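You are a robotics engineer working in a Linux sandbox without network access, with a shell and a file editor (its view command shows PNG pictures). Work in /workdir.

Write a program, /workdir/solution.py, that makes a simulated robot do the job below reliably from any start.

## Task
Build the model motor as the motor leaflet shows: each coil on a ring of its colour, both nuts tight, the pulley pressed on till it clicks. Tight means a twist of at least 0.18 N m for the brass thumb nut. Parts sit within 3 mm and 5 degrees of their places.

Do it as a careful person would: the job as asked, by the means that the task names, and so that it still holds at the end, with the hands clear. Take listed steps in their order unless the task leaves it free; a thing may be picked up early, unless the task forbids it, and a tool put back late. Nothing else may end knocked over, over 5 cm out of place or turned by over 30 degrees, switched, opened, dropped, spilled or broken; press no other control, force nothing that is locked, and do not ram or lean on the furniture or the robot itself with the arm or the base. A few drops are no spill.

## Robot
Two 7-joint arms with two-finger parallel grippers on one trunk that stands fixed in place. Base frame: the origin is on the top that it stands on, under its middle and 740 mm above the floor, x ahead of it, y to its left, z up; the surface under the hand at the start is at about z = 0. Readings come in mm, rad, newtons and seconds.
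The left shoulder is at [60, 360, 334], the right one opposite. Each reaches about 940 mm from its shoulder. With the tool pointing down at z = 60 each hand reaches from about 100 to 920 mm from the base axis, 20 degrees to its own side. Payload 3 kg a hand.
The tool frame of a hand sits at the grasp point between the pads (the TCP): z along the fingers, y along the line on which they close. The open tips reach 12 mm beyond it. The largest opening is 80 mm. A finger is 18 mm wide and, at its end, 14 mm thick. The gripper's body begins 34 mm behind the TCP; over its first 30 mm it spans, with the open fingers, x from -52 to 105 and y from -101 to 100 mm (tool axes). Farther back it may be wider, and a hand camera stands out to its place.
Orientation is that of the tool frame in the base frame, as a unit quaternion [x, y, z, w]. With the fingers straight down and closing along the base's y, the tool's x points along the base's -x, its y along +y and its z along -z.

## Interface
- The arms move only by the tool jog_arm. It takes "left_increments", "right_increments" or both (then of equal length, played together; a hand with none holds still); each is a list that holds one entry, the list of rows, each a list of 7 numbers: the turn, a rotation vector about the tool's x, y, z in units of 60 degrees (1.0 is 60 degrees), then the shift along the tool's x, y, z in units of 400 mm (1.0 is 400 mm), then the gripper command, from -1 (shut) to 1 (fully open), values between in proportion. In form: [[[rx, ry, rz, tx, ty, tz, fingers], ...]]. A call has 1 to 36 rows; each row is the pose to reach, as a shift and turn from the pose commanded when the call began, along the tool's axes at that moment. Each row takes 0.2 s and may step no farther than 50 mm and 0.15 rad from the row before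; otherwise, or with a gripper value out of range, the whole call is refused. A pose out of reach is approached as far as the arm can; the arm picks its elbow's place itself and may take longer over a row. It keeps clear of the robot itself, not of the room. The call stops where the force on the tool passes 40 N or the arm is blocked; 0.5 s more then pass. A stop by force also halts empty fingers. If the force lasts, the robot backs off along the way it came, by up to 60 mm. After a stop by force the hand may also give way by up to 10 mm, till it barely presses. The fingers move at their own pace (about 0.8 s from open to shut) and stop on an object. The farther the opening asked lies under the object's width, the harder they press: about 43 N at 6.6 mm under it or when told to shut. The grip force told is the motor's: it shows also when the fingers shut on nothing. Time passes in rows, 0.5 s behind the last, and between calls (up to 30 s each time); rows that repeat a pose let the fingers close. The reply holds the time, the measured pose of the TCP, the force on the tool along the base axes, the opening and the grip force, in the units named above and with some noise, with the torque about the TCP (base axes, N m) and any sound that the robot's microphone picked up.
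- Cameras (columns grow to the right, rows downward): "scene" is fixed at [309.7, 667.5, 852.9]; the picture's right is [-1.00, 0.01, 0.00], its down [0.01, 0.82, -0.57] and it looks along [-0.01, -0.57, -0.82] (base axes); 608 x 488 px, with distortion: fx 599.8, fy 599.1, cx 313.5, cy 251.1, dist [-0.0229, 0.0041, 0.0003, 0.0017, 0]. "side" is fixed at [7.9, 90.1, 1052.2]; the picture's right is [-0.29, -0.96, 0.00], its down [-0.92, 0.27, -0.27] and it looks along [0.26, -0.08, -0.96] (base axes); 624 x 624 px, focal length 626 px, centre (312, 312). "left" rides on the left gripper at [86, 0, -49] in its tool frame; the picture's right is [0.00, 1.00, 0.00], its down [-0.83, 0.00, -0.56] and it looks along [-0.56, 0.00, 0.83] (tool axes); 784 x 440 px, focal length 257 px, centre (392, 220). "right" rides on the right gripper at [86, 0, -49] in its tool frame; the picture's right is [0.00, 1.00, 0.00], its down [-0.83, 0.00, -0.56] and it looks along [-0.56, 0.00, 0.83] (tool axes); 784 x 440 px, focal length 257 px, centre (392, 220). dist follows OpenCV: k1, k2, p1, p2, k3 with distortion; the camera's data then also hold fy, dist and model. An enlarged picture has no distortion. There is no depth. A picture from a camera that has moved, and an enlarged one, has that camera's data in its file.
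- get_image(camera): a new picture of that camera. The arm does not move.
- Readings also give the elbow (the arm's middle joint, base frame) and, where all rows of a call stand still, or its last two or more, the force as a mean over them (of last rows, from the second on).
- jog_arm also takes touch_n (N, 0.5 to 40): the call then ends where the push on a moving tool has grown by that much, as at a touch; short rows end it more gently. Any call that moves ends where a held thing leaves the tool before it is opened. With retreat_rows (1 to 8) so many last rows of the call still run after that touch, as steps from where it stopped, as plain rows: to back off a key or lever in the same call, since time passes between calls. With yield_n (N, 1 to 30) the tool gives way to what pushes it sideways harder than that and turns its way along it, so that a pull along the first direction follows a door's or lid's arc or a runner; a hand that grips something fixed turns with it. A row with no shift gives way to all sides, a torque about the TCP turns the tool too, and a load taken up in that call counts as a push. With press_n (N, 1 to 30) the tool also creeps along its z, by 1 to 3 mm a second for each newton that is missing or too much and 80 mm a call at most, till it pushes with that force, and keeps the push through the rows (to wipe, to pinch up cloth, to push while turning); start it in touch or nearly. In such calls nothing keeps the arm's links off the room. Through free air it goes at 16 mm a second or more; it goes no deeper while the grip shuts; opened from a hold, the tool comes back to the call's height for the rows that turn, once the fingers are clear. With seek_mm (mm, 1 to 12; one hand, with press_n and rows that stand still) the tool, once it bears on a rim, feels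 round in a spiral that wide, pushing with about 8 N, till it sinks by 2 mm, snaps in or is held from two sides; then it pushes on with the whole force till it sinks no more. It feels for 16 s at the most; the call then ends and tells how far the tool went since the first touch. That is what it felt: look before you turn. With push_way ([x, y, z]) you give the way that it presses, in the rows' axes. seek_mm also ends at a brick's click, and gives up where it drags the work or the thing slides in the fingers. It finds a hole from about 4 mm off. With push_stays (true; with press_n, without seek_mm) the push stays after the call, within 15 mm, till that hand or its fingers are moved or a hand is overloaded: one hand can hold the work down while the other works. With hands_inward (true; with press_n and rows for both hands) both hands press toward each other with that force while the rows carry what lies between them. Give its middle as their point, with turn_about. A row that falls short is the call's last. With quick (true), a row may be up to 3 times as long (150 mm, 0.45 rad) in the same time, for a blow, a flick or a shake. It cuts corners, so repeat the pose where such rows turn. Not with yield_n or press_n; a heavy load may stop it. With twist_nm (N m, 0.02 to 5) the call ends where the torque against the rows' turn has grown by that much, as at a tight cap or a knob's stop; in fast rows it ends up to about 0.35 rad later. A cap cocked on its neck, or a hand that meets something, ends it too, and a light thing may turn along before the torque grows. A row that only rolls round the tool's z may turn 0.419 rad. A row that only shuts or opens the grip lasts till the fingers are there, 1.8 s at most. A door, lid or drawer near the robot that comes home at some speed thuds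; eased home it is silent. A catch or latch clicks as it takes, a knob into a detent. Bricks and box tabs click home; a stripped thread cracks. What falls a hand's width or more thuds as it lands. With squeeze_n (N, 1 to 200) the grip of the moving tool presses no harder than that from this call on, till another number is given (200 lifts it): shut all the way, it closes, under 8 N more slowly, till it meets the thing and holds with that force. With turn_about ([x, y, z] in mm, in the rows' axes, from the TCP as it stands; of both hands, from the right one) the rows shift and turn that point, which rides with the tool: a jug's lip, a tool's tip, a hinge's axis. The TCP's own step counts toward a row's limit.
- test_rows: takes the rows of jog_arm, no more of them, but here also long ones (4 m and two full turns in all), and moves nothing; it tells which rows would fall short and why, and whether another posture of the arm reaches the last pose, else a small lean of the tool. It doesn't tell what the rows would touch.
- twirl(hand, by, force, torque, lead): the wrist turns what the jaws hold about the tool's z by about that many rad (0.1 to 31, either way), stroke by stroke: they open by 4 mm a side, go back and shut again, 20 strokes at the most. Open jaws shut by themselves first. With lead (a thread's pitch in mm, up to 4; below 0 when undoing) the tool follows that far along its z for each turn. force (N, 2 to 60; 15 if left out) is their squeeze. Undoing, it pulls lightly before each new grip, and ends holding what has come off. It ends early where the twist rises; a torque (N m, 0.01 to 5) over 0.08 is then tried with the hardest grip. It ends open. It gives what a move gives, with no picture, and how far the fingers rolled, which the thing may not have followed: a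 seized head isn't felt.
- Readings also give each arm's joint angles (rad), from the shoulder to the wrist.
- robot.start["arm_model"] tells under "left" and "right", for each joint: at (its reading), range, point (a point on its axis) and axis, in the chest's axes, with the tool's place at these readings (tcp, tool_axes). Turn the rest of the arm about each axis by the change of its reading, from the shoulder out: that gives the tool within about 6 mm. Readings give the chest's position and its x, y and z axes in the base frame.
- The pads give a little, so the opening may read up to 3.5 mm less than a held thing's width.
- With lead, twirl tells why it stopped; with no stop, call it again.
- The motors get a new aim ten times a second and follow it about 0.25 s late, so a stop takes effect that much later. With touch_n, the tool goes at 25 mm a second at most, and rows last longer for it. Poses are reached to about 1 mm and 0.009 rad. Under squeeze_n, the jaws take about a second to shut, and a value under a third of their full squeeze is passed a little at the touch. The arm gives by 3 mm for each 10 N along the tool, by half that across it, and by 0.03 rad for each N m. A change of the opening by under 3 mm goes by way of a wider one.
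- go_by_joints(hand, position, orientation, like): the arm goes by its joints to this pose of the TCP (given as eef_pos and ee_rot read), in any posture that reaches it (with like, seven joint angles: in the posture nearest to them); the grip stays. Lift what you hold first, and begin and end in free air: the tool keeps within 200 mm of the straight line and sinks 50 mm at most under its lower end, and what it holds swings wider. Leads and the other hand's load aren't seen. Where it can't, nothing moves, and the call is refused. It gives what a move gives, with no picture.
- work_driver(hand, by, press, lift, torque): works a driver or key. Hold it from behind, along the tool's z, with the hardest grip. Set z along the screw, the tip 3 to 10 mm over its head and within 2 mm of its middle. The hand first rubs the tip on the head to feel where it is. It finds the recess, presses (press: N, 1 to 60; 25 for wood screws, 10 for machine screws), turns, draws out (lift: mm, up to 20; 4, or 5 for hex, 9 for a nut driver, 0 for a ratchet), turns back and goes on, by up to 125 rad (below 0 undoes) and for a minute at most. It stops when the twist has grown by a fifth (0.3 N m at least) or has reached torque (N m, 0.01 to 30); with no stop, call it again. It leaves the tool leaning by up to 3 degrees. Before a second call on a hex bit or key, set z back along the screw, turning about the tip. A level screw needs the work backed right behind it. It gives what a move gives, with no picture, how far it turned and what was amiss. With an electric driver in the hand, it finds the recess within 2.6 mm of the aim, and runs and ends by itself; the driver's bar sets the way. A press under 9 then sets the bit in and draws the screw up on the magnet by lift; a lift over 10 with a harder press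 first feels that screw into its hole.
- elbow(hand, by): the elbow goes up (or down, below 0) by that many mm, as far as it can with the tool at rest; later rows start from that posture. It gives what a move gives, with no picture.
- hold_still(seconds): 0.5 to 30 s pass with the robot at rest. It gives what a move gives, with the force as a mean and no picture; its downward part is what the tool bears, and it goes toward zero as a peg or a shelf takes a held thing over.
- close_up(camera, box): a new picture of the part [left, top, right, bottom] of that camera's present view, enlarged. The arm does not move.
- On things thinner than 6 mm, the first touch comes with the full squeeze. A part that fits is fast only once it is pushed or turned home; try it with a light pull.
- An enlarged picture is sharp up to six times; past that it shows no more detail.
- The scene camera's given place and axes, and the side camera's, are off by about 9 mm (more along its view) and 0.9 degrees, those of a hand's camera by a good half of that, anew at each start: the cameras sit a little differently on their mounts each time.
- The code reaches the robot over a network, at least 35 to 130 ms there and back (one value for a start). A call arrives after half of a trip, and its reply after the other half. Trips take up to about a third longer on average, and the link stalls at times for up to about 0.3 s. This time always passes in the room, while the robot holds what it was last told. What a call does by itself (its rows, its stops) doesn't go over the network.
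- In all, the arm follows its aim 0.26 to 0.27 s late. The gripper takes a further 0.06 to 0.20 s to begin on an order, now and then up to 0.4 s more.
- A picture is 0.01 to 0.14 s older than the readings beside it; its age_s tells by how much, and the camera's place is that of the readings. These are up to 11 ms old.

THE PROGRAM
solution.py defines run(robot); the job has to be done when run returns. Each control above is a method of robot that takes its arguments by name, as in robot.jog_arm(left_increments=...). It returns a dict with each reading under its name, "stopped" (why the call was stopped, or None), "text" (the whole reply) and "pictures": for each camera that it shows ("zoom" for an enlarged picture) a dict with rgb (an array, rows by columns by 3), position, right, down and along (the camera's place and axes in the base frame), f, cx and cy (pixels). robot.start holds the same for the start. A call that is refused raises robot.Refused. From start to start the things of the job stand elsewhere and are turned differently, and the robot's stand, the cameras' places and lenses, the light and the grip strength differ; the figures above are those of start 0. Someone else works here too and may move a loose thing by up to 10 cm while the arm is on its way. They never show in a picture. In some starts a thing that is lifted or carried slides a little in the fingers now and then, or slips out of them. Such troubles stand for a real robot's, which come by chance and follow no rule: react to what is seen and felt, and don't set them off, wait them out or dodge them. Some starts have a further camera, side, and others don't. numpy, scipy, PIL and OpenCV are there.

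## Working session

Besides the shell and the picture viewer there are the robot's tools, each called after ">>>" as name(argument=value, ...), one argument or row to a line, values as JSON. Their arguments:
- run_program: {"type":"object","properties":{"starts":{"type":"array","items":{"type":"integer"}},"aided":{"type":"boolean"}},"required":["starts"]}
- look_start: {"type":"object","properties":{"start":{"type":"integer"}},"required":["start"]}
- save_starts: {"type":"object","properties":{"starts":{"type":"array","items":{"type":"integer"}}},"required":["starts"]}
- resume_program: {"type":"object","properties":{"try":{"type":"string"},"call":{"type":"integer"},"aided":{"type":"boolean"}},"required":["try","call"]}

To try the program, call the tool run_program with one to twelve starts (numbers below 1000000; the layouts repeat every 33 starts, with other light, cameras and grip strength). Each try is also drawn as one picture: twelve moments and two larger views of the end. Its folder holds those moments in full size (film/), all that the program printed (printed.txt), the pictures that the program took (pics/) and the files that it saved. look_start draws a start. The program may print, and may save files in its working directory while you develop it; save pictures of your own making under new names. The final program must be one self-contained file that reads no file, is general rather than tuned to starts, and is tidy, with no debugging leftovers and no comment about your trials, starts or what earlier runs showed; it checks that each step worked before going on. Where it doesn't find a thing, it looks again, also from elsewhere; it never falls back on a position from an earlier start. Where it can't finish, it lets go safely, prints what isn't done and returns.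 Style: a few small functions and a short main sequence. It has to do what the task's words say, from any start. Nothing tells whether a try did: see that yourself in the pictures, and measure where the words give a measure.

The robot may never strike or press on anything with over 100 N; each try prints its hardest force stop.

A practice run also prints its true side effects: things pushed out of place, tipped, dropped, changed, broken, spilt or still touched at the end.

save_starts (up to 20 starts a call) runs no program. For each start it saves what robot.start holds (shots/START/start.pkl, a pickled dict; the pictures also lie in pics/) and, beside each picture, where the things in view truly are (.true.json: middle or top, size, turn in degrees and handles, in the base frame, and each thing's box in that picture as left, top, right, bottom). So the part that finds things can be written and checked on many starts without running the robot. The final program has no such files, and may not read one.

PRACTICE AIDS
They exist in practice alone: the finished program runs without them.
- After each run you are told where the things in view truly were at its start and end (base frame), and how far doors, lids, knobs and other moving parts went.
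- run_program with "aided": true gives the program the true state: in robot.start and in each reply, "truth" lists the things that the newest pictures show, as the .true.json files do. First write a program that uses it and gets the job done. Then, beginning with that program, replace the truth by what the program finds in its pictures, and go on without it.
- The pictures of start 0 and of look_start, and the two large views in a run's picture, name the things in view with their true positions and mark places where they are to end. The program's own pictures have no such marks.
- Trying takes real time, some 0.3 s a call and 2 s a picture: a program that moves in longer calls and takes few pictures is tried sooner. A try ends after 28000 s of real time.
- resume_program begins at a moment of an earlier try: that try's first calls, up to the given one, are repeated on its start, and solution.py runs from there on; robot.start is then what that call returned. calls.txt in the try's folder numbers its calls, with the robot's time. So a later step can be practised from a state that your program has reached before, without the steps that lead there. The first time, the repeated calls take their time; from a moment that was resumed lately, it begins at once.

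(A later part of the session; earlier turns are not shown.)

```bash
cd /workdir; cat src/i_handle.py
```

```text
# ---------------------------------------------------------------- taking and putting down

TILTS = (0, 15, -15, 30, -30, 48, 58)  # at which a hand can work just over the table; the last is a bold one
SPARE = 10.0  # the fingers open so much wider than a part
DETOUR = 200.0  # the cost of putting a part down and taking it anew
HOVER = 22.0  # a held part is looked at this far over the place where it enters
SHORT = {SPACER: 45.0, NUT: 8.3}  # so far over their seats these parts are on their studs, to slide or be turned down
LEEWAY = {NUT: 9.0, PULLEY: 0.0}  # how far from its seat a part may be seen, if not 3 mm; the pulley has to be heard
NUT_GRIP = 17.5 * UP  # the TCP over a nut's seat while it turns the nut
TIGHT = (0.36, 0.3, 0.24)  # N m; the twists to try on a nut, as weak fingers slip before they reach the first


@dataclass(eq=False)
class Step:
    """A part of the leaflet: its seat on the base plate, and the height of its foot as it begins to enter."""
    kind: Kind
    seat: np.ndarray
    entry: float

    def done(self, motor):
        """The part as it is to sit."""
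        return Thing(self.kind, motor.at(self.seat), motor.rot)


def grasps(hand, thing, bold=False):
    """The poses in which a hand could grip a thing; with bold ones the closing fingers shift or turn it a little."""
    kind, skin, plans = thing.kind, thing.skin, []
    level = abs(thing.axis[2]) > 0.96
    lying = kind.small and not level
    length = thing.rot[:, 1] if kind is BRIDGE else thing.axis
    step = (10 if bold else 15) if level and kind is not BRIDGE else 90 if lying and bold else 180
    yaws = np.degrees(np.arctan2(length[1], length[0])) * (step >= 90) + np.arange(0, 360, step)
    offsets = (0, 25, -25, 45, -45) if kind is BRIDGE else (0,)
    ends = [thing, thing.reversed()] if kind.reversible and not level else [thing]
    shifts = (0, 7, -7, 14, -14, 20, -20) if bold and kind.small else (0,)
    skews = (0, 15, -15, 30, -30) if bold and lying else (0,)
    foot, ledge = skin[:, 2].min(), kind.ledge if thing.axis[2] > 0.96 else 1.5
    for yaw, tilt, offset, end in product(yaws, TILTS[:None if bold else -1], offsets, ends):
        square = pointing(yaw, tilt)
        waist = end.at([0, offset, 7 if kind is ROTOR and thing.axis[2] < 0 else kind.waist])
        waist = thing.middle if abs(square[:, 1] @ thing.axis) > 0.7 else waist
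        away = -square @ PAD * (1 + 0.5 * (tilt > 50))
        away[2] = max(away[2], foot + least_height(square, ledge) - waist[2])
        held = end.within(waist + away, square)
        for shift, skew in product(shifts, skews):
            rot = turn("z", skew) @ square
            pos = waist + turn("z", skew) @ away + shift * rot[:, 1]
            width = kind.width if kind is ROTOR else round(2 * abs((skin - pos) @ rot[:, 1]).max())
            cost = 0.2 * (abs(tilt) * level + abs(offset)) + abs(shift) + 0.5 * abs(skew) + 2 * (hand.pos[2] > 350)
            way_out = 50 * unit(UP - rot[:, 2] * kind.small) if bold else 90 * UP
            plans.append(Plan(hand, pos, rot, pos + way_out, cost, opening=width + (6 if bold else SPARE),
                              thing=thing, held=held))
    return [plan for plan in plans if plan.opening <= 80 and (kind.small or plan.room(skin) > 1)]


def placing(hand, held, goal, rise):
    """The pose of a hand that brings what it holds to a goal."""
    rot = goal.rot @ held.rot.T
    pos = goal.pos - rot @ held.pos
    return Plan(hand, pos, rot, pos + rise * UP, opening=held.span + 5, thing=goal, held=held)


def placings(bench, hand, held, q, step):
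    """The ways in which a hand could bring what it holds from a posture to its seat, the cheapest first."""
    goal, cloud = step.done(bench.motor), bench.cloud()
    plans = [placing(hand, held, replace(goal, rot=goal.rot @ turn("z", yaw)), step.entry - step.seat[2] + HOVER)
             for yaw in range(0, 360, 180 if step.kind is BRIDGE else 15)]
    return reachable(with_room(plans, cloud), cloud, holding=q)


def leans(held):
    """How far from upright a held thing would be at each tilt of the hand."""
    return np.array([angle(pointing(0, tilt) @ held.axis, UP) for tilt in TILTS])


def possible_grasps(bench, thing, cloud, bold):
    plans = [plan for hand in bench.hands for plan in grasps(hand, thing, bold)]
    return reachable(with_room(plans, cloud), cloud, (0, 1, -1))


def grasp_plans(bench, step, things, bold):
    """The ways to take one of some things for a step; the best are those from which it can go straight to its seat."""
    plans, onward = [], {}
    for thing in things:
        plans += possible_grasps(bench, thing, bench.cloud(thing), bold)
    for plan in plans:
        key = plan.hand, wrist(plan.q), *np.round(np.r_[plan.held.axis * 20, plan.held.pos / 4])
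        if key not in onward:
            ways = bench.ranked(placings(bench, plan.hand, plan.held, plan.q, step))
            onward[key] = ways[0].cost if ways else DETOUR + 3 * leans(plan.held).min()
        plan.cost += onward[key]
    return sorted(plans, key=lambda plan: plan.cost)


def free_shifts(bench, thing, lengths):
    """The level shifts of some lengths by which a thing would meet nothing."""
    cloud, skin = bench.cloud(thing), thing.skin
    hindrances, side = KDTree(cloud[cloud[:, 2] > skin[:, 2].min() + 3]), thing.rot[:, abs(thing.rot[2]).argmin()]
    for yaw in range(0, 360, 90 if thing.shape.blocks else 30):
        way = turn("z", yaw) @ unit(side * [1, 1, 0])
        for length in lengths:
            if hindrances.query(skin[::3] + np.linspace(10, length, 12)[:, None, None] * way)[0].min() < 4:
                break
            yield length * way


def pushes(bench, thing, shift, after):
    """The ways in which shut fingers could shift a thing, given the grasps that would be possible after it."""
    cloud, skin, way, plans = bench.cloud(thing), thing.skin, unit(shift), []
    start = thing.middle * [1, 1, 0] + (((skin - thing.middle) @ way).min() - 22) * way + skin[:, 2].min() * UP
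    for hand, yaw, tilt in product(bench.hands, range(0, 360, 45), (0, 30, -30, 48, 58)) if after else ():
        rot = pointing(np.degrees(np.arctan2(way[1], way[0])) + yaw, tilt)
        pos, stroke = start - rot @ PAD * [1, 1, 0] + least_height(rot, 2.5) * UP, shift + 10 * way
        cost = after[0].cost + 30 / len(after) + 0.1 * (np.linalg.norm(shift) + abs(tilt)) + 5 * (yaw % 90 > 0)
        plan = Plan(hand, pos, rot, pos + 60 * UP, cost, opening=0.0, stroke=stroke)
        plans += [plan] if replace(plan, pos=pos + stroke, over=plan.over + stroke).room(cloud) > 2 else []
    return reachable(with_room(plans, bench.cloud()), bench.cloud())


def nudge(bench, thing):
    """Pushes a part that no hand can grip out into the open, or else the stand a little away from it."""
    plans, stand = [], bench.stand
    for shift in free_shifts(bench, thing, (25, 50, 80, 120, 170)[:None if thing.kind is BRIDGE else 3]):
        plans += pushes(bench, thing, shift, possible_grasps(bench, thing.moved(shift), bench.cloud(thing), False))
    for shift in free_shifts(bench, stand, [30]) if stand and not plans else ():
        if gap(stand.pos + shift, bench.stand_place) < 38 and shift @ (stand.pos - thing.pos) > 0:
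            cloud = np.vstack([bench.cloud(thing, stand), stand.skin + shift])
            plans += pushes(bench, stand, shift, possible_grasps(bench, thing, cloud, True))
    plan = bench.arrive(plans)
    if plan:
        log("   nudge", plan.hand.side, plan.pos, plan.rot[:, 2].round(2).tolist(), plan.stroke)
        plan.hand.ease(plan.pos, plan.rot)
        plan.hand.jog(plan.pos + plan.stroke, step=10, touch_n=10)
        plan.hand.jog(plan.hand.aim[0] - 5 * unit(plan.stroke) + 60 * UP, step=20)


def close_look(bench, hand, thing):
    """Notes how the hand's camera shows a loose thing from close by."""
    view = look(hand, thing.middle, 2.2 * np.ptp(thing.skin, axis=0).max() + 60)
    screens = [bench.motor, bench.stand] if bench.stand else [bench.motor]
    if thing.kind.small:
        seen = examined(thing.kind, thing.middle * [1, 1, 0] + thing.skin[:, 2].min() * UP, [view], screens)
    else:
        seen = settled(thing, [view], 3.0, screens)
    dump("close", [view], guess=thing, found=[seen], screens=screens)
    log("   close look", thing.kind.name, seen.middle - thing.middle, round(angle(seen.axis, UP)), round(seen.score, 2))
    if seen.score < 0.85 * SURE:
        raise Trouble("it is no longer where it was")
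    thing.pos, thing.rot = seen.pos, seen.rot


def fetch(bench, step, things):
    """Takes one of some things for a step, and tells which hand holds it."""
    if not things:
        raise Trouble("it is not to be seen")
    for _ in range(3):
        for bold in (False, True):
            if plan := bench.arrive(grasp_plans(bench, step, things, bold)):
                break
        else:
            nudge(bench, things[0])
            raise Trouble("no hand gets at it")
        log("   plan", plan.hand.side, "bold" * bold, "tilt", round(np.degrees(np.arcsin(plan.rot[2, 0]))), "cost", round(plan.cost), "open", plan.opening, plan.thing.middle, "wrist", wrist(plan.q))
        hand, thing = plan.hand, plan.thing
        hand.ease(plan.short(40), plan.rot)
        close_look(bench, hand, thing)
        aim = min(grasps(hand, thing, bold), key=plan.apart)
        if plan.apart(aim) < 12:
            break
        hand.jog(plan.over)
    else:
        raise Trouble("it does not look the same twice")
    hand.go(aim.short(25), aim.rot)
    hand.ease(aim.pos, aim.rot)
    hand.fingers(0)
    if not -4.5 < hand.width - aim.held.span < 1.5:
        raise Trouble("the fingers did not close on it")
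    held = aim.held.moved(hand.rot.T @ (aim.pos - hand.pos) * [1, 0, 1])
    hand.ease(aim.short(15), aim.rot)
    bench.loose.remove(thing)
    hand.held = held
    hand.jog(aim.over, step=20)
    return hand


def free_spots(bench, centre, reach):
    """Places on the table about a centre; those that are roomy, near the motor and far from the shoulders come first."""
    spots = grid(centre * [1, 1, 0], reach, 30)
    spots = spots[(spots[:, 0] > 40) & (spots[:, 0] < 510) & (abs(spots[:, 1]) < 680)]
    room = np.minimum(KDTree(bench.cloud()[:, :2]).query(spots[:, :2])[0], 100)
    cramp = sum(np.maximum(400 - gap(spots, hand.chain.shoulder), 0) for hand in bench.hands)
    merits = room - 0.5 * cramp - 0.05 * gap(spots, bench.motor.pos)
    marks = [Thing(BUSH, spot, score=merit) for spot, merit in zip(spots[room > 40], merits[room > 40])]
    return [mark.pos for mark in apart(marks, 55)]


def handy_spots(bench, step):
    """A few free spots from which the part of a step could be taken straight to its seat."""
    return list(islice((spot for spot in free_spots(bench, bench.motor.pos * [1, 0.7, 0], 330) if any(
        plan.cost < DETOUR for plan in grasp_plans(bench, step, [Thing(step.kind, spot)], False))), 4))


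def set_down(bench, hand, wished=()):
    """Puts a held part on the table, as nearly upright as the hand can, and on a spot wished for if it can."""
    held, plans, cloud = hand.held, [], bench.cloud()
    near = [spot for spot in free_spots(bench, hand.pos, 240) if gap(spot, hand.chain.shoulder) < 380 or not wrist(hand.q)]
    spots, others = [*wished, *free_spots(bench, bench.motor.pos * [1, 0.7, 0], 330)[:6], *near[:6]], KDTree(cloud)
    for (rank, spot), (tilt, lean) in product(enumerate(spots), zip(TILTS, leans(held))):
        for yaw in range(0, 360, 30) if lean < leans(held).min() + 20 else ():
            rot = pointing(yaw, tilt)
            pos = spot - rot @ held.middle * [1, 1, 0]
            pos[2] = max(0.5 - (held.skin @ rot[2]).min(), least_height(rot))
            cost = 3 * rank + 30 * (rank >= len(wished)) + 2 * lean + 0.1 * abs(tilt)
            if others.query(held.moved(pos, rot).skin[::3])[0].min() > 10:
                plans.append(Plan(hand, pos, rot, pos + 80 * UP, cost, opening=held.span + SPARE))
    plan = bench.arrive(reachable(with_room(plans, cloud, 8), cloud, holding=hand.q))
    if not plan:
        raise Trouble("there is nowhere to put it down")
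    hand.jog(plan.pos, plan.rot, step=10, touch_n=4)
    left = held.moved(hand.pos, hand.rot)
    hand.release()
    hand.jog(plan.pos + 40 * UP)
    poses = [pose.moved(left.middle * [1, 1, 0]) for pose in resting(left.kind, left.kind.tilts)]
    bench.loose.append(min(poses, key=lambda pose: cdist(pose.skin[::3], left.skin).min(1).mean()))
    close_look(bench, hand, bench.loose[-1])
    hand.jog(plan.over)


# ---------------------------------------------------------------- putting parts on the motor

def in_hand(hand):
    """The held part in the tool frame, as the hand's camera shows it; between the pads it can slide down and swing."""
    held, pad, across = hand.held.moved(hand.pos, hand.rot), hand.pos + hand.rot @ PAD, hand.rot[:, 1]
    view, found = look(hand, held.middle, 2 * np.ptp(held.skin, axis=0).max() + 50), []
    axes = np.c_[np.cross(across, UP), across, UP]
    for swings, rises in (([0], [0]), ([0], range(-25, 7)), (np.linspace(-0.7, 0.7, 14), range(-24, 7, 2))):
        shifts = np.array(list(product((-1.5, 0, 1.5), (-1, 0, 1), rises))) @ axes.T
        guess = best(placed(held.moved(-pad).moved(pad, spin(a * across)), view, shifts) for a in swings)
        found.append(fit(guess, [view], [0.5, 0.5, 1, 0.01, 0.03, 0.01], scales(held, [view], 1.0), axes))
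    seen = max(found, key=lambda thing: thing.score - 0.08 * found.index(thing))
    new = seen.within(hand.pos, hand.rot)
    dump("hand", [view], guess=held, found=[seen])
    log("   in hand", new.pos - hand.held.pos, np.degrees(Rotation.from_matrix(new.rot @ hand.held.rot.T).as_rotvec()), [round(float(f.score), 2) for f in found], "at", new.pos)
    if seen.score < 0.6 * SURE:
        raise Trouble("the camera does not show it between the fingers")
    return seen.within(hand.pos, hand.rot)


def line_up(bench, hand, step):
    """Brings the held part over its seat, by sight; gives the pose that seats it, or None if there is no way."""
    for _ in range(4):
        plan = bench.arrive(placings(bench, hand, hand.held, hand.q, step))
        if not plan:
            return None
        goal = plan.thing.within(bench.motor.pos, bench.motor.rot)
        hand.held = in_hand(hand)
        bench.refind([look(hand)], hand.held.moved(hand.pos, hand.rot))
        aim = placing(hand, hand.held, goal.moved(bench.motor.pos, bench.motor.rot), plan.over[2] - plan.pos[2])
        if plan.apart(aim) < 8:
            return aim
    raise Trouble("it does not stay over its seat")


def lower(hand, aim, enough):
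    """Lowers a part, feeling for the way in if it catches; True if it gets to within enough of its seat."""
    hand.jog(aim.pos - 6 * UP, aim.rot, step=5, touch_n=5)
    log("   depth", hand.pos - aim.pos)
    for _ in range(2):
        if hand.pos[2] > aim.pos[2] + enough:
            hand.jog(rest=3, press_n=12, seek_mm=3, push_way=(-hand.rot[2]).tolist())
            log("   SEEK depth", hand.pos - aim.pos)
    return hand.pos[2] < aim.pos[2] + enough


def free_roll(hand, pos, cloud, way):
    """How far a hand can roll one way (1 or -1) about a place, in rad."""
    chain, boxes, by = hand.chain, hand_boxes(NUT.width + SPARE), 0.0
    sense = way * np.sign(chain.axes[6] @ chain.tool[:, 2])
    left = (chain.high[6] - hand.q[6] if sense > 0 else hand.q[6] - chain.low[6]) - 0.6
    while by < left and clearance(pos, hand.rot @ spin(way * (by + 0.2) * UP), boxes, cloud) > 3:
        by += 0.2
    return way * by


def stroke(hand, pos, cloud, twist):
    """Turns the nut under a hand on, fast with a light grip or firmly for a tight twist; True if it meets that twist."""
    hand.roll(free_roll(hand, pos, cloud, -1))
    hand.go(pos, swing(hand.rot[:, 2], -UP) @ hand.rot)
    hand.fingers(0, 200 if twist in TIGHT else 15)
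    if abs(hand.width - NUT.width) > 4.5:
        raise Trouble("the fingers did not close on it")
    hand.jog(pos - UP)
    by = free_roll(hand, pos, cloud, 1)
    reply = hand.roll(min(by, 0.8), 0.04, twist_nm=twist) if twist in TIGHT else hand.roll(by, twist_nm=twist)
    log("   stroke", twist, round(by, 1), reply["stopped"] and reply["stopped"][:20], hand.pos - pos)
    hand.fingers(NUT.width + SPARE)
    return "torque grew" in str(reply["stopped"])


def tighten(bench, attempt, step):
    """Turns a nut that sits on its stud down until it is tight."""
    if attempt:
        look_round(bench, attempt, [])
    pos, cloud = step.done(bench.motor).at(NUT_GRIP), bench.cloud()
    plans = [Plan(hand, pos, pointing(yaw), pos + 25 * UP, opening=NUT.width + SPARE)
             for hand in bench.hands for yaw in range(0, 360, 15)]
    plan = bench.arrive(reachable(with_room(plans, cloud, 3), cloud, (0, 1, -1)))
    if not plan:
        raise Trouble("no hand gets at it")
    hand = plan.hand
    bench.refind([look(hand)])
    pos, cloud = step.done(bench.motor).at(NUT_GRIP), bench.cloud()
    hand.go(pos + 25 * UP, plan.rot)
    hand.ease(pos, plan.rot)
    if not any(stroke(hand, pos, cloud, 0.1) and any(stroke(hand, pos, cloud, twist) for twist in TIGHT) for _ in range(24)):
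        raise Trouble("it does not get tight")
    hand.jog(pos + 25 * UP, step=15)
    if not sits(bench, [look(hand)], step, 3.0):
        raise Trouble("it is not down on the bridge")


def press_on(hand, aim):
    """Presses the pulley on, harder and harder; True once it clicks."""
    replies = [hand.jog(aim.pos - 3 * UP, aim.rot, step=5, touch_n=6)]
    for options in ({"press_n": 12, "seek_mm": 3}, {"press_n": 20}, {"press_n": 28}):
        log("   depth", hand.pos - aim.pos)
        if not any("snap" in reply["text"] for reply in replies):
            replies.append(hand.jog(rest=4, push_way=(-hand.rot[2]).tolist(), **options))
    return any("snap" in reply["text"] for reply in replies)


def put_on(bench, hand, step):
    """Puts the held part on the motor and lets go; False if the part is still in the hand."""
    for _ in range(3):
        aim = line_up(bench, hand, step)
        if not aim:
            break
        hand.go(aim.over - (HOVER - 4) * UP, aim.rot)
        if press_on(hand, aim) if step.kind is PULLEY else lower(hand, aim, SHORT.get(step.kind, 2)):
            hand.release(5)
            hand.jog(hand.aim[0] + 45 * UP, step=25)
            return True
        hand.jog(hand.aim[0] + (aim.over - hand.pos)[2] * UP, step=15)
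    return False


def sits(bench, views, step, within):
    """Whether some views show the part of a step on its seat; one that is stuck above it is noted as loose."""
    bench.refind(views, step.done(bench.motor))
    goal, heights = step.done(bench.motor), np.arange(step.entry - step.seat[2] + 2)[:, None] * UP
    seated, stuck = (fit(guess, views, [0.7, 0.7, 0.7, lean, lean, 0.005], scales(goal, views, 1.5), screens=[bench.motor])
                     for guess, lean in ((goal, 0.02), (placed(goal, views[0], heights, [bench.motor]), 0.05)))
    seen = stuck if stuck.score > seated.score + 0.1 else seated
    dump("sits", views, guess=goal, found=[seen], screens=[bench.motor])
    log("   sits", seen.pos - goal.pos, round(angle(seen.axis, UP), 1), round(seated.score, 2), round(stuck.score, 2))
    if seen.score < 0.8 * SURE:
        return False
    bench.loose = [thing for thing in bench.loose if gap(thing.middle, seen.middle) > 10 or thing.kind is not step.kind]
    if np.linalg.norm(seen.middle - goal.middle) >= within or angle(seen.axis, UP) > 5:
        bench.loose.append(seen)
        return False
    return True
```

```bash
cd /workdir; cat src/j_main.py src/dev.py exp/measure.py exp/full.py mk.sh
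```

```text
# ---------------------------------------------------------------- the job

def leaflet(rings):
    """The steps of the leaflet in their order, given the colours of the rings."""
    coils = [Step(COILS[tint], core + 20 * UP, 46) for tint in ("red", "yellow", "blue")
             for core, own in zip(CORES, rings) if own == tint]
    return [Step(BUSH, 12 * UP, 20), *coils, Step(ROTOR, 14 * UP, 30),
            *(Step(SPACER, stud + 20 * UP, 100) for stud in STUDS), Step(BRIDGE, 80 * UP, 118), Step(BUSH, 82 * UP, 118),
            *(Step(NUT, stud + 90 * UP, 100) for stud in STUDS), Step(PULLEY, 106 * UP, 118)]


def free_hands(bench):
    """Puts down what a hand holds, and lifts the hands out of the work."""
    for hand in bench.hands:
        try:
            if hand.held:
                set_down(bench, hand)
        except Trouble as trouble:
            print(f"putting a part down: {trouble}")
            if hand.held:
                hand.held = None
                hand.jog(hand.aim[0] * [1, 1, 0], step=10, touch_n=4)
        if hand.pos[2] < 170 or not hand.opening:
            hand.fingers(hand.width + SPARE)
        if hand.pos[2] < 170:
            hand.jog(hand.aim[0] * [1, 1, 0] + 170 * UP, step=20, touch_n=15)


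def shut_in(bench, thing, steps):
    """True if a hand gets at a small part now, and hardly at all once the motor stands beside it."""
    if not thing.kind.small or gap(thing.pos, bench.motor.pos) > 240:
        return False
    later = np.vstack([bench.cloud(*bench.loose)] + [step.done(bench.motor).skin for step in steps])
    return not possible_grasps(bench, thing, later, False) and (
        len(possible_grasps(bench, thing, bench.cloud(thing), True)) > 2 * len(possible_grasps(bench, thing, later, True)))


def make_room(bench, attempt, steps):
    """Moves those parts out into the open that the growing motor would shut in."""
    if attempt:
        look_round(bench, attempt, [])
    for thing in list(bench.loose):
        if shut_in(bench, thing, steps):
            log("   shut in", thing.kind.name, thing.middle)
            step = next(step for step in steps if step.kind is thing.kind)
            set_down(bench, fetch(bench, step, [thing]), handy_spots(bench, step))


def try_step(bench, step):
    """Fetches a part, turns it over on the table as often as it needs, and puts it on the motor."""
    for _ in range(4):
        hand = fetch(bench, step, bench.parts(step.kind))
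        if put_on(bench, hand, step):
            if step.kind is PULLEY or sits(bench, [look(hand)], step, LEEWAY.get(step.kind, 3.0)):
                return
            raise Trouble("it is not on its seat")
        set_down(bench, hand, handy_spots(bench, step))
    raise Trouble("it does not go on")


def there_already(bench, step):
    """True if a part for a step is missing from the table and turns out to be on its seat, a nut on its thread."""
    goal = step.done(bench.motor)
    elsewhere = sum(gap(thing.middle, goal.middle) > 15 and thing.score > SURE + 0.06 for thing in bench.parts(step.kind))
    if elsewhere >= bench.wanted.count(step.kind):
        return False
    views = near_views(bench, bench.hands, goal.middle, (0, 0))
    return bool(views) and sits(bench, views, step, LEEWAY.get(step.kind, 3.0))


def carry_out(bench, attempt, step):
    """Does one step; after a mishap it first looks round again."""
    if attempt:
        look_round(bench, attempt, [step.done(bench.motor)])
    if not (attempt and there_already(bench, step)):
        try_step(bench, step)
    bench.add(step.kind, step.seat)


def withdraw(bench, attempt):
    free_hands(bench)
    if not all([bench.park(hand) for hand in bench.hands]):
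        raise Trouble("an arm does not get away")


def persist(bench, name, action, *details):
    """Tries an action until it works; after each mishap the hands are freed."""
    for attempt in range(8):
        try:
            if attempt:
                free_hands(bench)
            return action(bench, attempt, *details)
        except (Trouble, bench.hands[0].robot.Refused, ValueError, IndexError, cv2.error) as trouble:
            print(f"{name}, attempt {attempt + 1}: {trouble}")
            log("TROUBLE", trouble, "" if isinstance(trouble, Trouble) else __import__("traceback").format_exc())
            bench.failed += [bench.last] if bench.last else []
    raise Trouble(f"{name} did not work")


def run(robot):
    bench = Bench(robot)
    try:
        steps = leaflet(persist(bench, "looking over the table", survey))
        with suppress(Trouble):
            persist(bench, "making room", make_room, steps)
        for step in steps:
            log("=====", step.kind.name, robot.n)
            persist(bench, f"putting on the {step.kind.name}", carry_out, step)
            if step.kind is NUT:
                persist(bench, "tightening the nut", tighten, step)
        print("The motor is built.")
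    except Trouble as trouble:
        print(f"Stopped: {trouble}. Not on the motor: {', '.join(kind.name for kind in bench.wanted)}.")
    with suppress(Trouble):
        persist(bench, "clearing the hands", withdraw)

# ---- development only
import time as _time
_LOG = open("log.txt", "w")
np.set_printoptions(suppress=True, precision=1, linewidth=200)
def log(*a):
    print(*a, file=_LOG, flush=True)
class Spy:
    def __init__(self, robot):
        self._r = robot; self.start = robot.start; self.Refused = robot.Refused; self.n = 0; self.k = 0; self.t = 0
    def __getattr__(self, name):
        def call(**kw):
            side = kw.get("hand") or kw.get("camera") or ("left" if "left_increments" in kw else "right")
            args = {k: v for k, v in kw.items() if not k.endswith("increments") and k not in ("hand", "camera", "like", "orientation", "position")}
            self.n += 1
            try:
                r = getattr(self._r, name)(**kw)
            except self.Refused as e:
                self.n -= 1
                log(f"  #{self.n} {name} {side} REFUSED {e}", np.round(kw.get("position", 0)), np.round(kw.get("like", 0), 2).tolist()); raise
            if isinstance(r, str): log("STR", r); return r
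            extra = [l for l in r["text"].split("\n") if not l.startswith(("left_", "right_", "chest", "time_s", "left joints", "right joints", "head", "taken")) and "has an f" not in l and "stops so far" not in l]
            extra = [l.replace("the force on the tool changed by as much as was asked; the commanded pose now lies on the row's line, as far along as the tool got", "TOUCH") for l in extra]
            if name == "test_rows":
                if "every row" not in r["text"]: log(f"  #{self.n} test {side[0]}", "NO CLEAR" if "no clear" in r["text"] else "other posture", len(kw[side + "_increments"][0]), *__import__("re").findall(r"\((row[^;]*);", r["text"])[:1])
            elif "time_s" in r:
                rows = kw.get(side + "_increments")
                d = np.array(rows[0][-1][3:6]) * 400 if rows else ""
                dq = f"dq {abs(np.array(kw['like']) - r[side + '_joint angles']).max():.2f}" if "like" in kw else ""
                log(f"  #{self.n} t{r['time_s']} {name} {side[0]} {d} {args or ''} -> {r[side + '_eef_pos']} F{r[side + '_contact_force']} T{r[side + '_wrist_torque'][2]} w{r[side + '_width']} g{r[side + '_grip_force']} {dq}", extra or "")
            else:
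                for p in r["pictures"].values(): p["call"] = self.k; self.k += 1
                log(f"  #{self.n} {name} {side[0]} {args or ''} pic {self.k - 1}", extra or "")
            return r
        return call
import pickle as _pickle
_DUMPS = []
def dump(tag, views, **things):
    def plain(x):
        return [plain(y) for y in x] if isinstance(x, (list, tuple)) else (x.kind.name, x.pos, x.rot, x.score, (x.shape.rods, x.shape.blocks, x.shape.circles))
    _DUMPS.append((tag, [dict(call=v.call, place=v.place, tool=v.tool, width=v.width, mount=v.hand.mount.copy(), white=v.hand.white, side=v.hand.side) for v in views], {k: plain(t) for k, t in things.items()}))
    _pickle.dump(_DUMPS, open("dumps.pkl", "wb"))
_init = View.__init__
def _spy_init(self, picture, hand):
    _init(self, picture, hand); self.call = picture.get("call"); self.width = hand.width
View.__init__ = _spy_init

_stroke = stroke
_measured = []
def stroke(hand, pos, cloud, twist):
    met = _stroke(hand, pos, cloud, twist)
    if met and twist in TIGHT and not _measured:
        _measured.append(1)
        hand.roll(-0.9); hand.go(pos, swing(hand.rot[:, 2], -UP) @ hand.rot); hand.fingers(0); out = []
        for k in range(16):
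            hand.roll(0.04, 0.03)
            r = hand.read(hand.robot.hold_still(seconds=0.8)); out.append(r[hand.side + "_wrist_torque"][2])
        log("   STATIC", r[hand.side + "_grip_force"], out)
        hand.fingers(NUT.width + SPARE)
    return met

class Enough(BaseException):
    pass
_log, _troubles = log, [0]
def log(*a):
    if a[0] == "=====": a = (*a, "wall", _time.strftime("%H:%M:%S"))
    _log(*a)
    if a[0] == "TROUBLE":
        _troubles[0] += 1
        if _troubles[0] >= MAX_TROUBLES: raise Enough()
MAX_TROUBLES = 6
_survey = survey
def survey(bench, attempt):
    rings = _survey(bench, attempt)
    _pickle.dump((bench.surroundings, (bench.motor.pos, bench.motor.rot), (bench.stand.pos, bench.stand.rot), [(f.kind.name, f.pos, f.rot) for f in bench.loose]), open("bench.pkl", "wb"))
    log("survey", len(bench.loose), [(t.kind.name, round(t.score, 2)) for t in bench.things() if t.score < 0.56], [h.mount[:3] for h in bench.hands])
    return rings
_run = run
def run(robot):
    import traceback
    log("begin wall", _time.strftime("%H:%M:%S"))
    try:
        _run(Spy(robot))
    except Enough:
        print("ENOUGH")
    except Exception:
        log(traceback.format_exc()); raise
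    log("cpu", _time.process_time(), "wall", _time.strftime("%H:%M:%S"))
#!/bin/bash
# mk.sh exp.py : dev build
cd /workdir; cat src/[a-z]_*.py src/dev.py "$@" > solution.py; python3 -m py_compile solution.py && echo built
```

```bash
cd /workdir; ls runs/035_start249; cat runs/035_start249/printed.txt | cut -c1-300 | tail -30; grep -n "stroke\|STATIC" runs/035_start249/log.txt | cut -c1-160 | tail -50
```

```text
bench.pkl
calls.txt
dumps.pkl
film
film.png
log.txt
pics
printed.txt
solution.py
The motor is built.
487:   stroke 0.1 4.8 None [-1.4  0.5 -0.6]
494:   stroke 0.1 4.4 None [-1.4  0.6 -0.8]
501:   stroke 0.1 4.4 None [-0.7 -1.1 -0.5]
508:   stroke 0.1 4.4 None [-0.8 -0.5 -0.8]
515:   stroke 0.1 4.4 None [-0.9 -0.7 -0.4]
522:   stroke 0.1 4.4 None [-1.  -0.6 -0.5]
529:   stroke 0.1 4.4 None [-0.8 -1.  -0. ]
536:   stroke 0.1 4.2 None [-1.7  1.  -0.8]
543:   stroke 0.1 4.2 stopped in row 11 (l [-1.8  0.8 -0.6]
550:   stroke 0.36 4.4 None [-0.4 -0.6 -1.1]
557:   stroke 0.3 4.8 None [-0.2 -0.1 -0.7]
564:   stroke 0.24 4.8 stopped in row 5 (le [-0.8  0.7 -0. ]
601:   STATIC 22.9 [0.05, 0.1, -0.02, 0.1, 0.02, -0.08, -0.05, -0.03, 0.02, 0.09, 0.15, 0.12, 0.13, 0.12, 0.05, 0.07]
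646:   stroke 0.1 4.8 None [-0.9 -2.4 -0.3]
653:   stroke 0.1 4.4 None [-1.3 -2.   0. ]
660:   stroke 0.1 4.4 None [-1.1 -1.6 -0.3]
667:   stroke 0.1 4.4 None [-1.4 -1.5 -0.2]
674:   stroke 0.1 4.2 None [-1.9  0.   0.3]
681:   stroke 0.1 4.2 None [-2.  -0.2  0.2]
688:   stroke 0.1 4.2 None [-2.1 -0.1 -0.4]
695:   stroke 0.1 4.4 None [-1.7  0.1  0. ]
702:   stroke 0.1 4.4 stopped in row 12 (l [-1.8 -0.5 -0.2]
709:   stroke 0.36 4.2 None [-1.3 -1.2 -0.1]
716:   stroke 0.3 4.6 stopped in row 6 (le [ 1.  -0.8  0.3]
```

```bash
cd /workdir; cat src/d_plan.py src/h_bench.py
```

```text
# ---------------------------------------------------------------- planning moves

@dataclass(eq=False)
class Plan:
    """A working pose of a hand, the place over it from which it is approached, and the posture there."""
    hand: Hand
    pos: np.ndarray
    rot: np.ndarray
    over: np.ndarray
    cost: float = 0.0
    q: np.ndarray = None
    opening: float = 80.0  # of the fingers, at its widest
    thing: Thing = None  # that it takes, or is to put in place
    held: Thing = None  # the same in the tool frame
    stroke: np.ndarray = None  # by which it pushes a thing

    def apart(self, other):
        """How much two plans for one thing differ, in mm and degrees together."""
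        return (np.linalg.norm(self.pos - other.pos) + 40 * np.linalg.norm(self.rot - other.rot)
                + 0.5 * angle(self.held.axis, other.held.axis))

    def room(self, cloud):
        """How far the hand keeps from a cloud on its way in; if it meets the cloud, 0 or less."""
        room = np.inf
        for pos in (self.pos, (self.pos + self.over) / 2, self.over):
            if room > 0:
                room = min(room, clearance(pos, self.rot, hand_boxes(self.opening), cloud))
        return room

    def short(self, distance):
        """The place on the way in that is so far short of the working pose."""
        return self.pos + distance * unit(self.over - self.pos)

    def resembles(self, other):
        return self.hand is other.hand and (abs(self.q - other.q) < [0.15] * 6 + [1.0]).all()


def robot_cloud(hands):
    """The robot's own fixed parts: the mast, and the arms' pedestals and shoulders."""
    mast = Shape(((0, 0, 50, 0, 110), (-30, 0, 35, 110, 500), (25, 0, 35, 70, 125)))
    pedestal = Shape(((-35, 0, 95, 0, 30), (0, 0, 80, 0, 34), (0, 0, 103, 34, 90), (0, 0, 96, 90, 270), (0, 0, 120, 270, 400)))
    return np.vstack([mast.skin] + [pedestal.skin + hand.chain.shoulder * [1, 0.986, 0] for hand in hands])


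def arm_clearance(joints, cloud, cap=30.0):
    """How far the wrist and the forearm keep from a cloud and from the other arm, given the joints' points."""
    balls = np.array([joints[5], (joints[5] + joints[6]) / 2, 0.7 * joints[5] + 0.3 * joints[3], joints[3]])
    near = cloud[cloud[:, 2] > balls[:, 2].min() - 90]
    return min((cdist(near, balls) - 60).min(initial=cap), cdist(balls, joints[:1] * [1, -1, 1]).min() - 210)


def with_room(plans, cloud, least=0.5):
    """Those plans that leave the hand room on its way in, with the lack of room added to their cost."""
    plans = [plan for plan in plans if lowest(plan.pos, plan.rot, hand_boxes(plan.opening)) > 0.8]
    if plans:
        cloud = cloud[KDTree([plan.pos[:2] for plan in plans]).query(cloud[:, :2])[0] < 220]
    rooms = [plan.room(cloud) for plan in plans]
    return [replace(plan, cost=plan.cost + 60 / (room + 3)) for plan, room in zip(plans, rooms) if room >= least]


def postures(chain, plans, wrists, since):
    """The postures in which an arm reaches some plans, the cheapest first: plan, cost, posture at work and over it."""
    seeds, owner = chain.seeds(np.array([plan.pos for plan in plans]), wrists, since)
    if not len(owner):
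        return []
    pos, rot, over = (np.array([getattr(plan, key) for plan in plans])[owner] for key in ("pos", "rot", "over"))
    q, good = chain.solve(pos, rot, seeds)
    q_over, good_over = chain.solve(over, rot, q, steps=16)
    strain = np.maximum(abs(chain.strain(q)), abs(chain.strain(q_over)))
    cost = (8 * (strain ** 12).sum(1) + 2 * abs(q[:, 2]) + 2 * abs(q[:, 4]) + 2 * abs(q_over - q).max(1)
            + (3 if wrist(since) else 0.4) * abs(q_over - since).max(1))
    return [(plans[owner[k]], cost[k], q[k], q_over[k]) for k in cost.argsort() if good[k] and good_over[k]]


def reachable(plans, cloud, wrists=(0,), holding=None):
    """Those plans that their arm reaches with some ways of the wrist, or from a posture in which it holds a thing."""
    found, cloud, wrists = {}, cloud[cloud[:, 2] > 25], wrists if holding is None else [wrist(holding)]
    for hand in {plan.hand for plan in plans}:
        own = [plan for plan in plans if plan.hand is hand]
        for plan, cost, q, q_over in postures(hand.chain, own, wrists, hand.q if holding is None else holding):
            if wrist(q_over) in wrists and (plan, wrist(q_over)) not in found:
                room = min(arm_clearance(joints, cloud) for joints in hand.chain.forward(np.array([q, q_over]))[2])
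                if room > 0:
                    cost += plan.cost + 0.3 * (30 - room) + 15 * abs(wrist(q_over))
                    found[plan, wrist(q_over)] = replace(plan, q=q_over, cost=cost)
    return sorted(found.values(), key=lambda plan: plan.cost)


def route_room(hand, way, cloud):
    """The room to spare as the joints go evenly from posture to posture, and how cramped the way is between its ends."""
    legs = [np.linspace(a, b, int(abs(b - a).max() * 16) + 3) for a, b in zip(way, way[1:])]
    pos, rot, joints, _ = hand.chain.forward(np.vstack(legs))
    boxes = hand.boxes()
    rooms = np.array([min(clearance(p, r, boxes, cloud), lowest(p, r, boxes), arm_clearance(j, cloud) + 10)
                      for p, r, j in zip(pos, rot, joints)])
    wished = (rooms[[0, -1]] - 3 + 0.15 * cdist(pos, pos[[0, -1]])).min(1, initial=22)
    return rooms.min() - min(8, *rooms[[0, -1]] - 3), (np.maximum(wished - rooms, 0) ** 2).sum()


def steadied(hand, start, end, depth=3):
    """The stops after start, with more put in where the joints' even way would swing wide or tip a held thing."""
    chain, q, middle = hand.chain, (start[2] + end[2])[None] / 2, (start[0] + end[0]) / 2
    (pos,), (rot,), _, _ = chain.forward(q)
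    up = unit(start[1][2] + end[1][2])
    if not depth or (np.linalg.norm(pos - middle) < 45 and abs(start[2] - end[2])[:6].max() < 1.0
                     and angle(rot[2], up) < (7 if hand.held else 20)):
        return [end]
    places, upright = np.linspace(middle, [*pos[:2], middle[2]], 6), swing(rot @ up, UP) @ rot
    found, good = chain.solve(places, upright[None], q.repeat(6, 0), steps=16)
    good &= gap(places, chain.shoulder) > min(gap(start[0], chain.shoulder), gap(end[0], chain.shoulder), 400) - 20
    stop = (places[good][0], upright, found[good][0]) if good.any() else (pos, rot, q[0])
    return steadied(hand, start, stop, depth - 1) + steadied(hand, stop, end, depth - 1)


def routes(hand, goal):
    """Ways to a goal (position, rotation, posture) as lists of such stops: the direct one, then ever higher ones."""
    start = hand.pos, hand.rot, hand.q
    for level, ahead in product((0, 150, 200, 260, 340, 420), (-np.inf, 370)):
        stops = [start]
        for pos, rot, q in (start, goal):
            raised = np.maximum(pos, [ahead if abs(pos[1]) < 600 else -np.inf, -np.inf, level])
            for outward in (0, 50, 100) if np.linalg.norm(raised - pos) > 20 else ():
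                stop = raised + outward * unit((pos - hand.chain.shoulder) * [1, 1, 0])
                (posture,), (good,) = hand.chain.solve(stop[None], rot[None], q[None], steps=16)
                if good:
                    stops.append((stop, rot, posture))
                    break
        yield [stop for leg in zip(stops, stops[1:] + [goal]) for stop in steadied(hand, *leg)]


def travel(plan, cloud):
    """Takes the hand to the place over a plan by the lowest way that is well clear; False if there is no way."""
    hand, ways = plan.hand, []
    for stops in routes(hand, (plan.over, plan.rot, plan.q)):
        spare, cramp = route_room(hand, [hand.q] + [stop[2] for stop in stops], cloud)
        if spare > 0:
            ways.append((cramp, stops))
            if cramp < 10:
                break
    if min([w[0] for w in ways], default=99) >= 10: log("   poor route", hand.side, hand.pos, plan.over, [round(w[0]) for w in ways], hand.q.round(2).tolist(), plan.q.round(2).tolist())
    for pos, rot, q in min(ways, key=lambda way: way[0])[1] if ways else ():
        here = hand.pos, hand.rot, hand.q
        if not hand.go(pos, rot, q, abs(q - hand.q).max() < 1.5 and hand.room(pos, rot, cloud) > 6):
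            return False
        if np.linalg.norm(pos - here[0]) > 20:
            hand.trail.append(here)
    return bool(ways)


def retreat(hand, cloud):
    """Takes a hand that is low down one stop back along the way that it came; False if it does not go."""
    if hand.pos[2] > 210 or not hand.trail:
        return False
    pos, rot, q = hand.trail.pop()
    straight = hand.room(pos, rot, cloud) > 1
    log("   RETREAT", hand.side, hand.pos, pos, straight)
    return (straight or route_room(hand, [hand.q, q], cloud)[0] > 0) and hand.go(pos, rot, q, straight)

# ---------------------------------------------------------------- the bench

EYE, SIGHT = np.array([86.0, 0.0, -49.0]), np.array([-0.56, 0.0, 0.83])  # a hand's camera in the tool frame


class Bench:
    """The hands, and what is known of the things about them."""

    def __init__(self, robot):
        self.hands = [Hand(robot, side) for side in ("left", "right")]
        self.surroundings = robot_cloud(self.hands)
        self.motor = self.stand = None  # the motor is the base plate with all that sits on it
        self.stand_place = None  # where the stand was first seen
        self.wanted = list(PARTS)  # the kinds of the parts that are not yet on the motor
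        self.loose = []
        self.last = None  # the plan that a hand last went for
        self.failed = []  # plans that came to nothing in this step

    def things(self):
        return [thing for thing in (self.motor, self.stand, *self.loose) if thing]

    def parts(self, kind):
        return [thing for thing in self.loose if thing.kind is kind]

    def cloud(self, *without):
        return np.vstack([self.surroundings] + [thing.skin for thing in self.things() if thing not in without])

    def add(self, kind, seat):
        """Notes that a part is on the motor."""
        self.wanted.remove(kind)
        self.failed = []
        self.motor = self.motor.plus(kind.shape.at(seat))

    def park(self, hand):
        """Takes a hand high up to its own side; False if it does not get there."""
        side = np.sign(hand.chain.shoulder[1])
        pos = np.array([150.0, 750.0 * side, 380.0])
        if gap(hand.pos, pos) < 20:
            return True
        plans = reachable([Plan(hand, pos, pointing(yaw * side), pos) for yaw in (75, 0, 150)], self.surroundings)
        for _ in range(4):
            if any(travel(plan, self.cloud()) for plan in plans):
                return True
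            if not retreat(hand, self.cloud()):
                hand.jog(hand.aim[0] + 40 * UP, touch_n=10)
        return False

    def ranked(self, plans):
        """Plans, the cheapest first, where those that are like ones that went wrong cost more."""
        plans = [replace(plan, cost=plan.cost + 30 * sum(map(plan.resembles, self.failed))) for plan in plans]
        return sorted(plans, key=lambda plan: plan.cost)

    def arrive(self, plans, retreats=2):
        """Takes a hand over the first plan that proves possible, the other hand out of its way; None if none does."""
        tried, failures = [], Counter()
        for plan in self.ranked(plans):
            hand, group = plan.hand, (plan.hand, round(plan.rot[2, 0], 1))
            if failures[group] >= 6 or any(map(plan.resembles, tried)):
                continue
            tried.append(plan)
            failures[group] += 1
            self.last = plan
            if not self.park(self.hands[hand is self.hands[0]]):
                raise Trouble("the other arm does not get out of the way")
            if hand.may_reach(plan.over, plan.rot):
                if not hand.held and abs(hand.width - plan.opening) > 1.5:
                    hand.fingers(plan.opening)
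                if travel(plan, self.cloud()) and hand.can_jog(plan.pos, plan.rot):
                    return plan
            self.failed += [plan, plan]
        if retreats and tried and retreat(tried[-1].hand, self.cloud()):
            return self.arrive(plans, retreats - 1)
        return None

    def refind(self, views, *screens):
        """Notes where some views show the motor."""
        before = self.motor
        self.motor = refound(self.motor, views, screens)
        log("   motor", self.motor.pos, self.motor.pos - before.pos, round(np.degrees(np.arctan2(self.motor.rot[1, 0], self.motor.rot[0, 0])), 2), round(self.motor.score, 2))
        if self.motor.score < 0.8 * SURE:
            raise Trouble("the base plate is not where it was")

    def levels(self, centre, reach):
        """The places about a centre at which a loose part could rest: on the table, on the stand and on the motor."""
        flat = grid(centre * [1, 1, 0], reach, 2)
        on_stand = self.stand.covers(flat) if self.stand else np.zeros(len(flat), bool)
        over_motor = flat[self.motor.covers(flat) & (gap(flat, self.motor.pos) > 20)]
        rods, on_motor = np.array(self.motor.shape.rods), []
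        margins = cdist(over_motor[:, :2], self.motor.at(rods[:, :3] * [1, 1, 0])[:, :2]) - rods[:, 2]
        for z in {*rods[rods[:, 2] > 40, 4], *(block[3] for block in self.motor.shape.blocks)}:
            rising = (rods[:, 3] < z + 10) & (rods[:, 4] > z)
            on_motor.append(over_motor[(margins[:, rising] > 11).all(1)] + z * UP)
        return flat[~on_stand & ~self.motor.covers(flat)], flat[on_stand] + SLAB_TOP * UP, np.vstack(on_motor)


def look(hand, point=None, span=None):
    """A view from a hand's camera: all of it, or enlarged so that it is about span wide at a point."""
    if point is None:
        return View(hand.robot.get_image(camera=hand.side)["pictures"][hand.side], hand)
    lens = hand.robot.start["pictures"][hand.side]
    size = np.array(lens["rgb"].shape[1::-1])
    x, y, depth = np.array([[0, 1, 0], np.cross(SIGHT, [0, 1, 0]), SIGHT]) @ (hand.rot.T @ (point - hand.pos) - EYE)
    half = size * np.clip(span * lens["f"] / depth / size[0], 1 / 6, 1) / 2
    middle = np.clip(size / 2 + lens["f"] * np.array([x, y]) / depth, half, size - half)
    reply = hand.robot.close_up(camera=hand.side, box=np.r_[middle - half, middle + half].round().astype(int).tolist())
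    return View(reply["pictures"]["zoom"], hand)


def sweep(bench, hand, attempt, middle=0.0, reach=900.0):
    """Wide and enlarged views from high over a hand's half of the table; each attempt takes them from elsewhere."""
    side, shift = np.sign(hand.chain.shoulder[1]), (0, 40, -40)[attempt % 3]
    rot, pairs = pointing(-90 * side, 34), []
    eyes = [np.array([x + shift, side * (20 + 100 * k + shift), 480])
            for k, x in enumerate((300, 380, 260, 340, 410, 280, 360, 290, 370))]
    for eye in eyes[::1 if abs(hand.pos[1]) < 400 else -1]:
        pos = eye - rot @ EYE
        if abs(eye[1] - middle) < reach and bench.arrive(reachable([Plan(hand, pos, rot, pos)], bench.surroundings)):
            pairs.append((look(hand), look(hand, eye * [1, 1, 0], 730)))
    return [wide for wide, _ in pairs], [large for _, large in pairs]


def near_views(bench, hands, target, wishes):
    """Views of a point from close by, one for each tilt wished for, with the hand turned another way for each."""
    cloud, views = bench.cloud(), []
    for wish in wishes:
        plans = []
        for hand, yaw, tilt, distance in product(hands, range(0, 360, 20), set(wishes), (200, 280)):
            rot = pointing(yaw, tilt)
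            pos = target - rot @ (EYE + distance * SIGHT)
            if all(angle(rot[:, 1], view.tool[1][:, 1]) > 55 for view in views):
                plans.append(Plan(hand, pos, rot, pos, 4 * (tilt != wish) + distance / 10))
        if plan := bench.arrive(reachable(with_room(plans, cloud, 20), cloud)):
            views.append(look(plan.hand, target, 380))
    return views


def take_stock(bench, wide, large):
    """Finds the stand and the loose parts in the views of a sweep; each is first looked for where its kind is kept."""
    area, found = (np.array([330.0, bench.motor.pos[1], 0.0]), (400, 540)), []
    for found_stand in search(STAND, wide, np.vstack(bench.levels(*area)[:2]) * [1, 1, 0])[:1]:
        if not bench.stand:
            bench.stand, bench.stand_place = found_stand, found_stand.pos
        elif gap(found_stand.pos, bench.stand.pos) > 4:
            bench.stand = found_stand
    table, stand, motor = bench.levels(*area)
    clear = table[KDTree(bench.surroundings[:, :2]).query(table[:, :2], distance_upper_bound=20)[0] > 20]
    orders = {SPACER: (stand, motor, clear), ROTOR: (np.vstack([table, stand * [1, 1, 0]]), stand, motor)}
    for kind, count in Counter(bench.wanted).items():
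        own = []
        for places in orders.get(kind, (table, stand, motor)):
            if sum(thing.score > SURE + 0.06 for thing in own) < count:
                own = apart(own + search(kind, large, places, count, [bench.motor]), 15)
        found += own[:count + 2]
    bench.loose = []
    for thing in apart(found, 12):
        if len(bench.parts(thing.kind)) < bench.wanted.count(thing.kind):
            bench.loose.append(thing)


def survey(bench, attempt):
    """Finds the base plate, fits the cameras to it, finds the parts and maps all else; gives the rings' colours."""
    bench.motor = bench.stand = None
    wide, large = {}, {}
    for hand in bench.hands:
        hand.jog(np.array([min(hand.pos[0], 520), hand.pos[1], 400.0]))
    for hand in bench.hands:
        wide[hand], large[hand] = sweep(bench, hand, attempt)
        hand.mount, hand.white = np.zeros(6), white_of(wide[hand])
    plates = search(PLATE, sum(wide.values(), []), grid(np.array([380.0, 0.0, 0.0]), (300, 760), 2))
    if not plates:
        raise Trouble("the base plate is not to be seen")
    far = {}
    for hand in bench.hands:
        far[hand] = nearest(wide[hand], plates[0], 4) + nearest(large[hand], plates[0], 4)
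    for hand in sorted(bench.hands, key=lambda hand: -gap(hand.chain.shoulder, plates[0].pos)):
        bench.motor = calibrate(plates[0], far[hand], 10)
    reliefs = {view: points for views in wide.values() for view, points in relief(views).items()}
    bench.surroundings = np.vstack([robot_cloud(bench.hands), obstacles(agreed_points(reliefs), [bench.motor])])
    for hand in bench.hands[::-1]:
        near = near_views(bench, [hand], bench.motor.at(30 * UP), (0, 34, 0, 34))
        plate = calibrate(bench.motor, far[hand] + near, 6)
        bench.motor = plate if len(near) > 2 else bench.motor
    take_stock(bench, sum(wide.values(), []), sum(large.values(), []))
    bench.surroundings = np.vstack([robot_cloud(bench.hands), obstacles(agreed_points(reliefs), bench.things())])
    for spacer in bench.parts(SPACER):
        if bench.stand and bench.stand.covers(spacer.pos) and spacer.axis[2] > 0.96:
            bench.stand = bench.stand.plus(PEG.at(spacer.within(bench.stand.pos, bench.stand.rot).pos))
    rings = [ring_tint(sum(large.values(), []), bench.motor.at(core + SLAB_TOP * UP)) for core in CORES]
    if any(rings.count(tint) != 2 for tint in COILS):
        raise Trouble("the colours of the rings are not clear")
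    return rings


def ring_tint(views, centre):
    """The colour of the ring round a core."""
    hsv = np.vstack([colours(view, centre + ring(15.7, 40)) for view in views if gap(view.eye, centre) < 200])
    return max(COILS, key=lambda tint: tinted(hsv, tint).sum())


def look_round(bench, attempt, screens):
    """Finds the motor, the stand and the loose parts anew, from above."""
    wide, large = [], []
    for hand in bench.hands:
        own = sweep(bench, hand, attempt - 1, bench.motor.pos[1], 480)
        wide, large = wide + own[0], large + own[1]
    bench.motor = refound(bench.motor, nearest(wide, bench.motor, 3), screens, 160)
    take_stock(bench, wide, large)


def refound(motor, views, screens, reach=24):
    """The motor as some views show it: about where it was, or else pushed aside by up to reach."""
    found = best(settled(motor, views, size, screens) for size in (1.5, 4.0))
    if found.score < SURE + 0.1:
        poses = [Thing(motor.kind, np.zeros(3), turn("z", yaw) @ motor.rot) for yaw in np.linspace(-reach, reach, 17) / 4]
        for guess in apart(guesses(poses, views[0], grid(motor.pos, reach, 4), 4.0, screens), 10)[:4]:
            other = settled(guess, views, 4.0, screens)
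            found = other if other.score > max(found.score + 0.05, 0.8 * SURE) else found
    dump("motor", views, guess=motor, found=[found], screens=list(screens))
    return found
```

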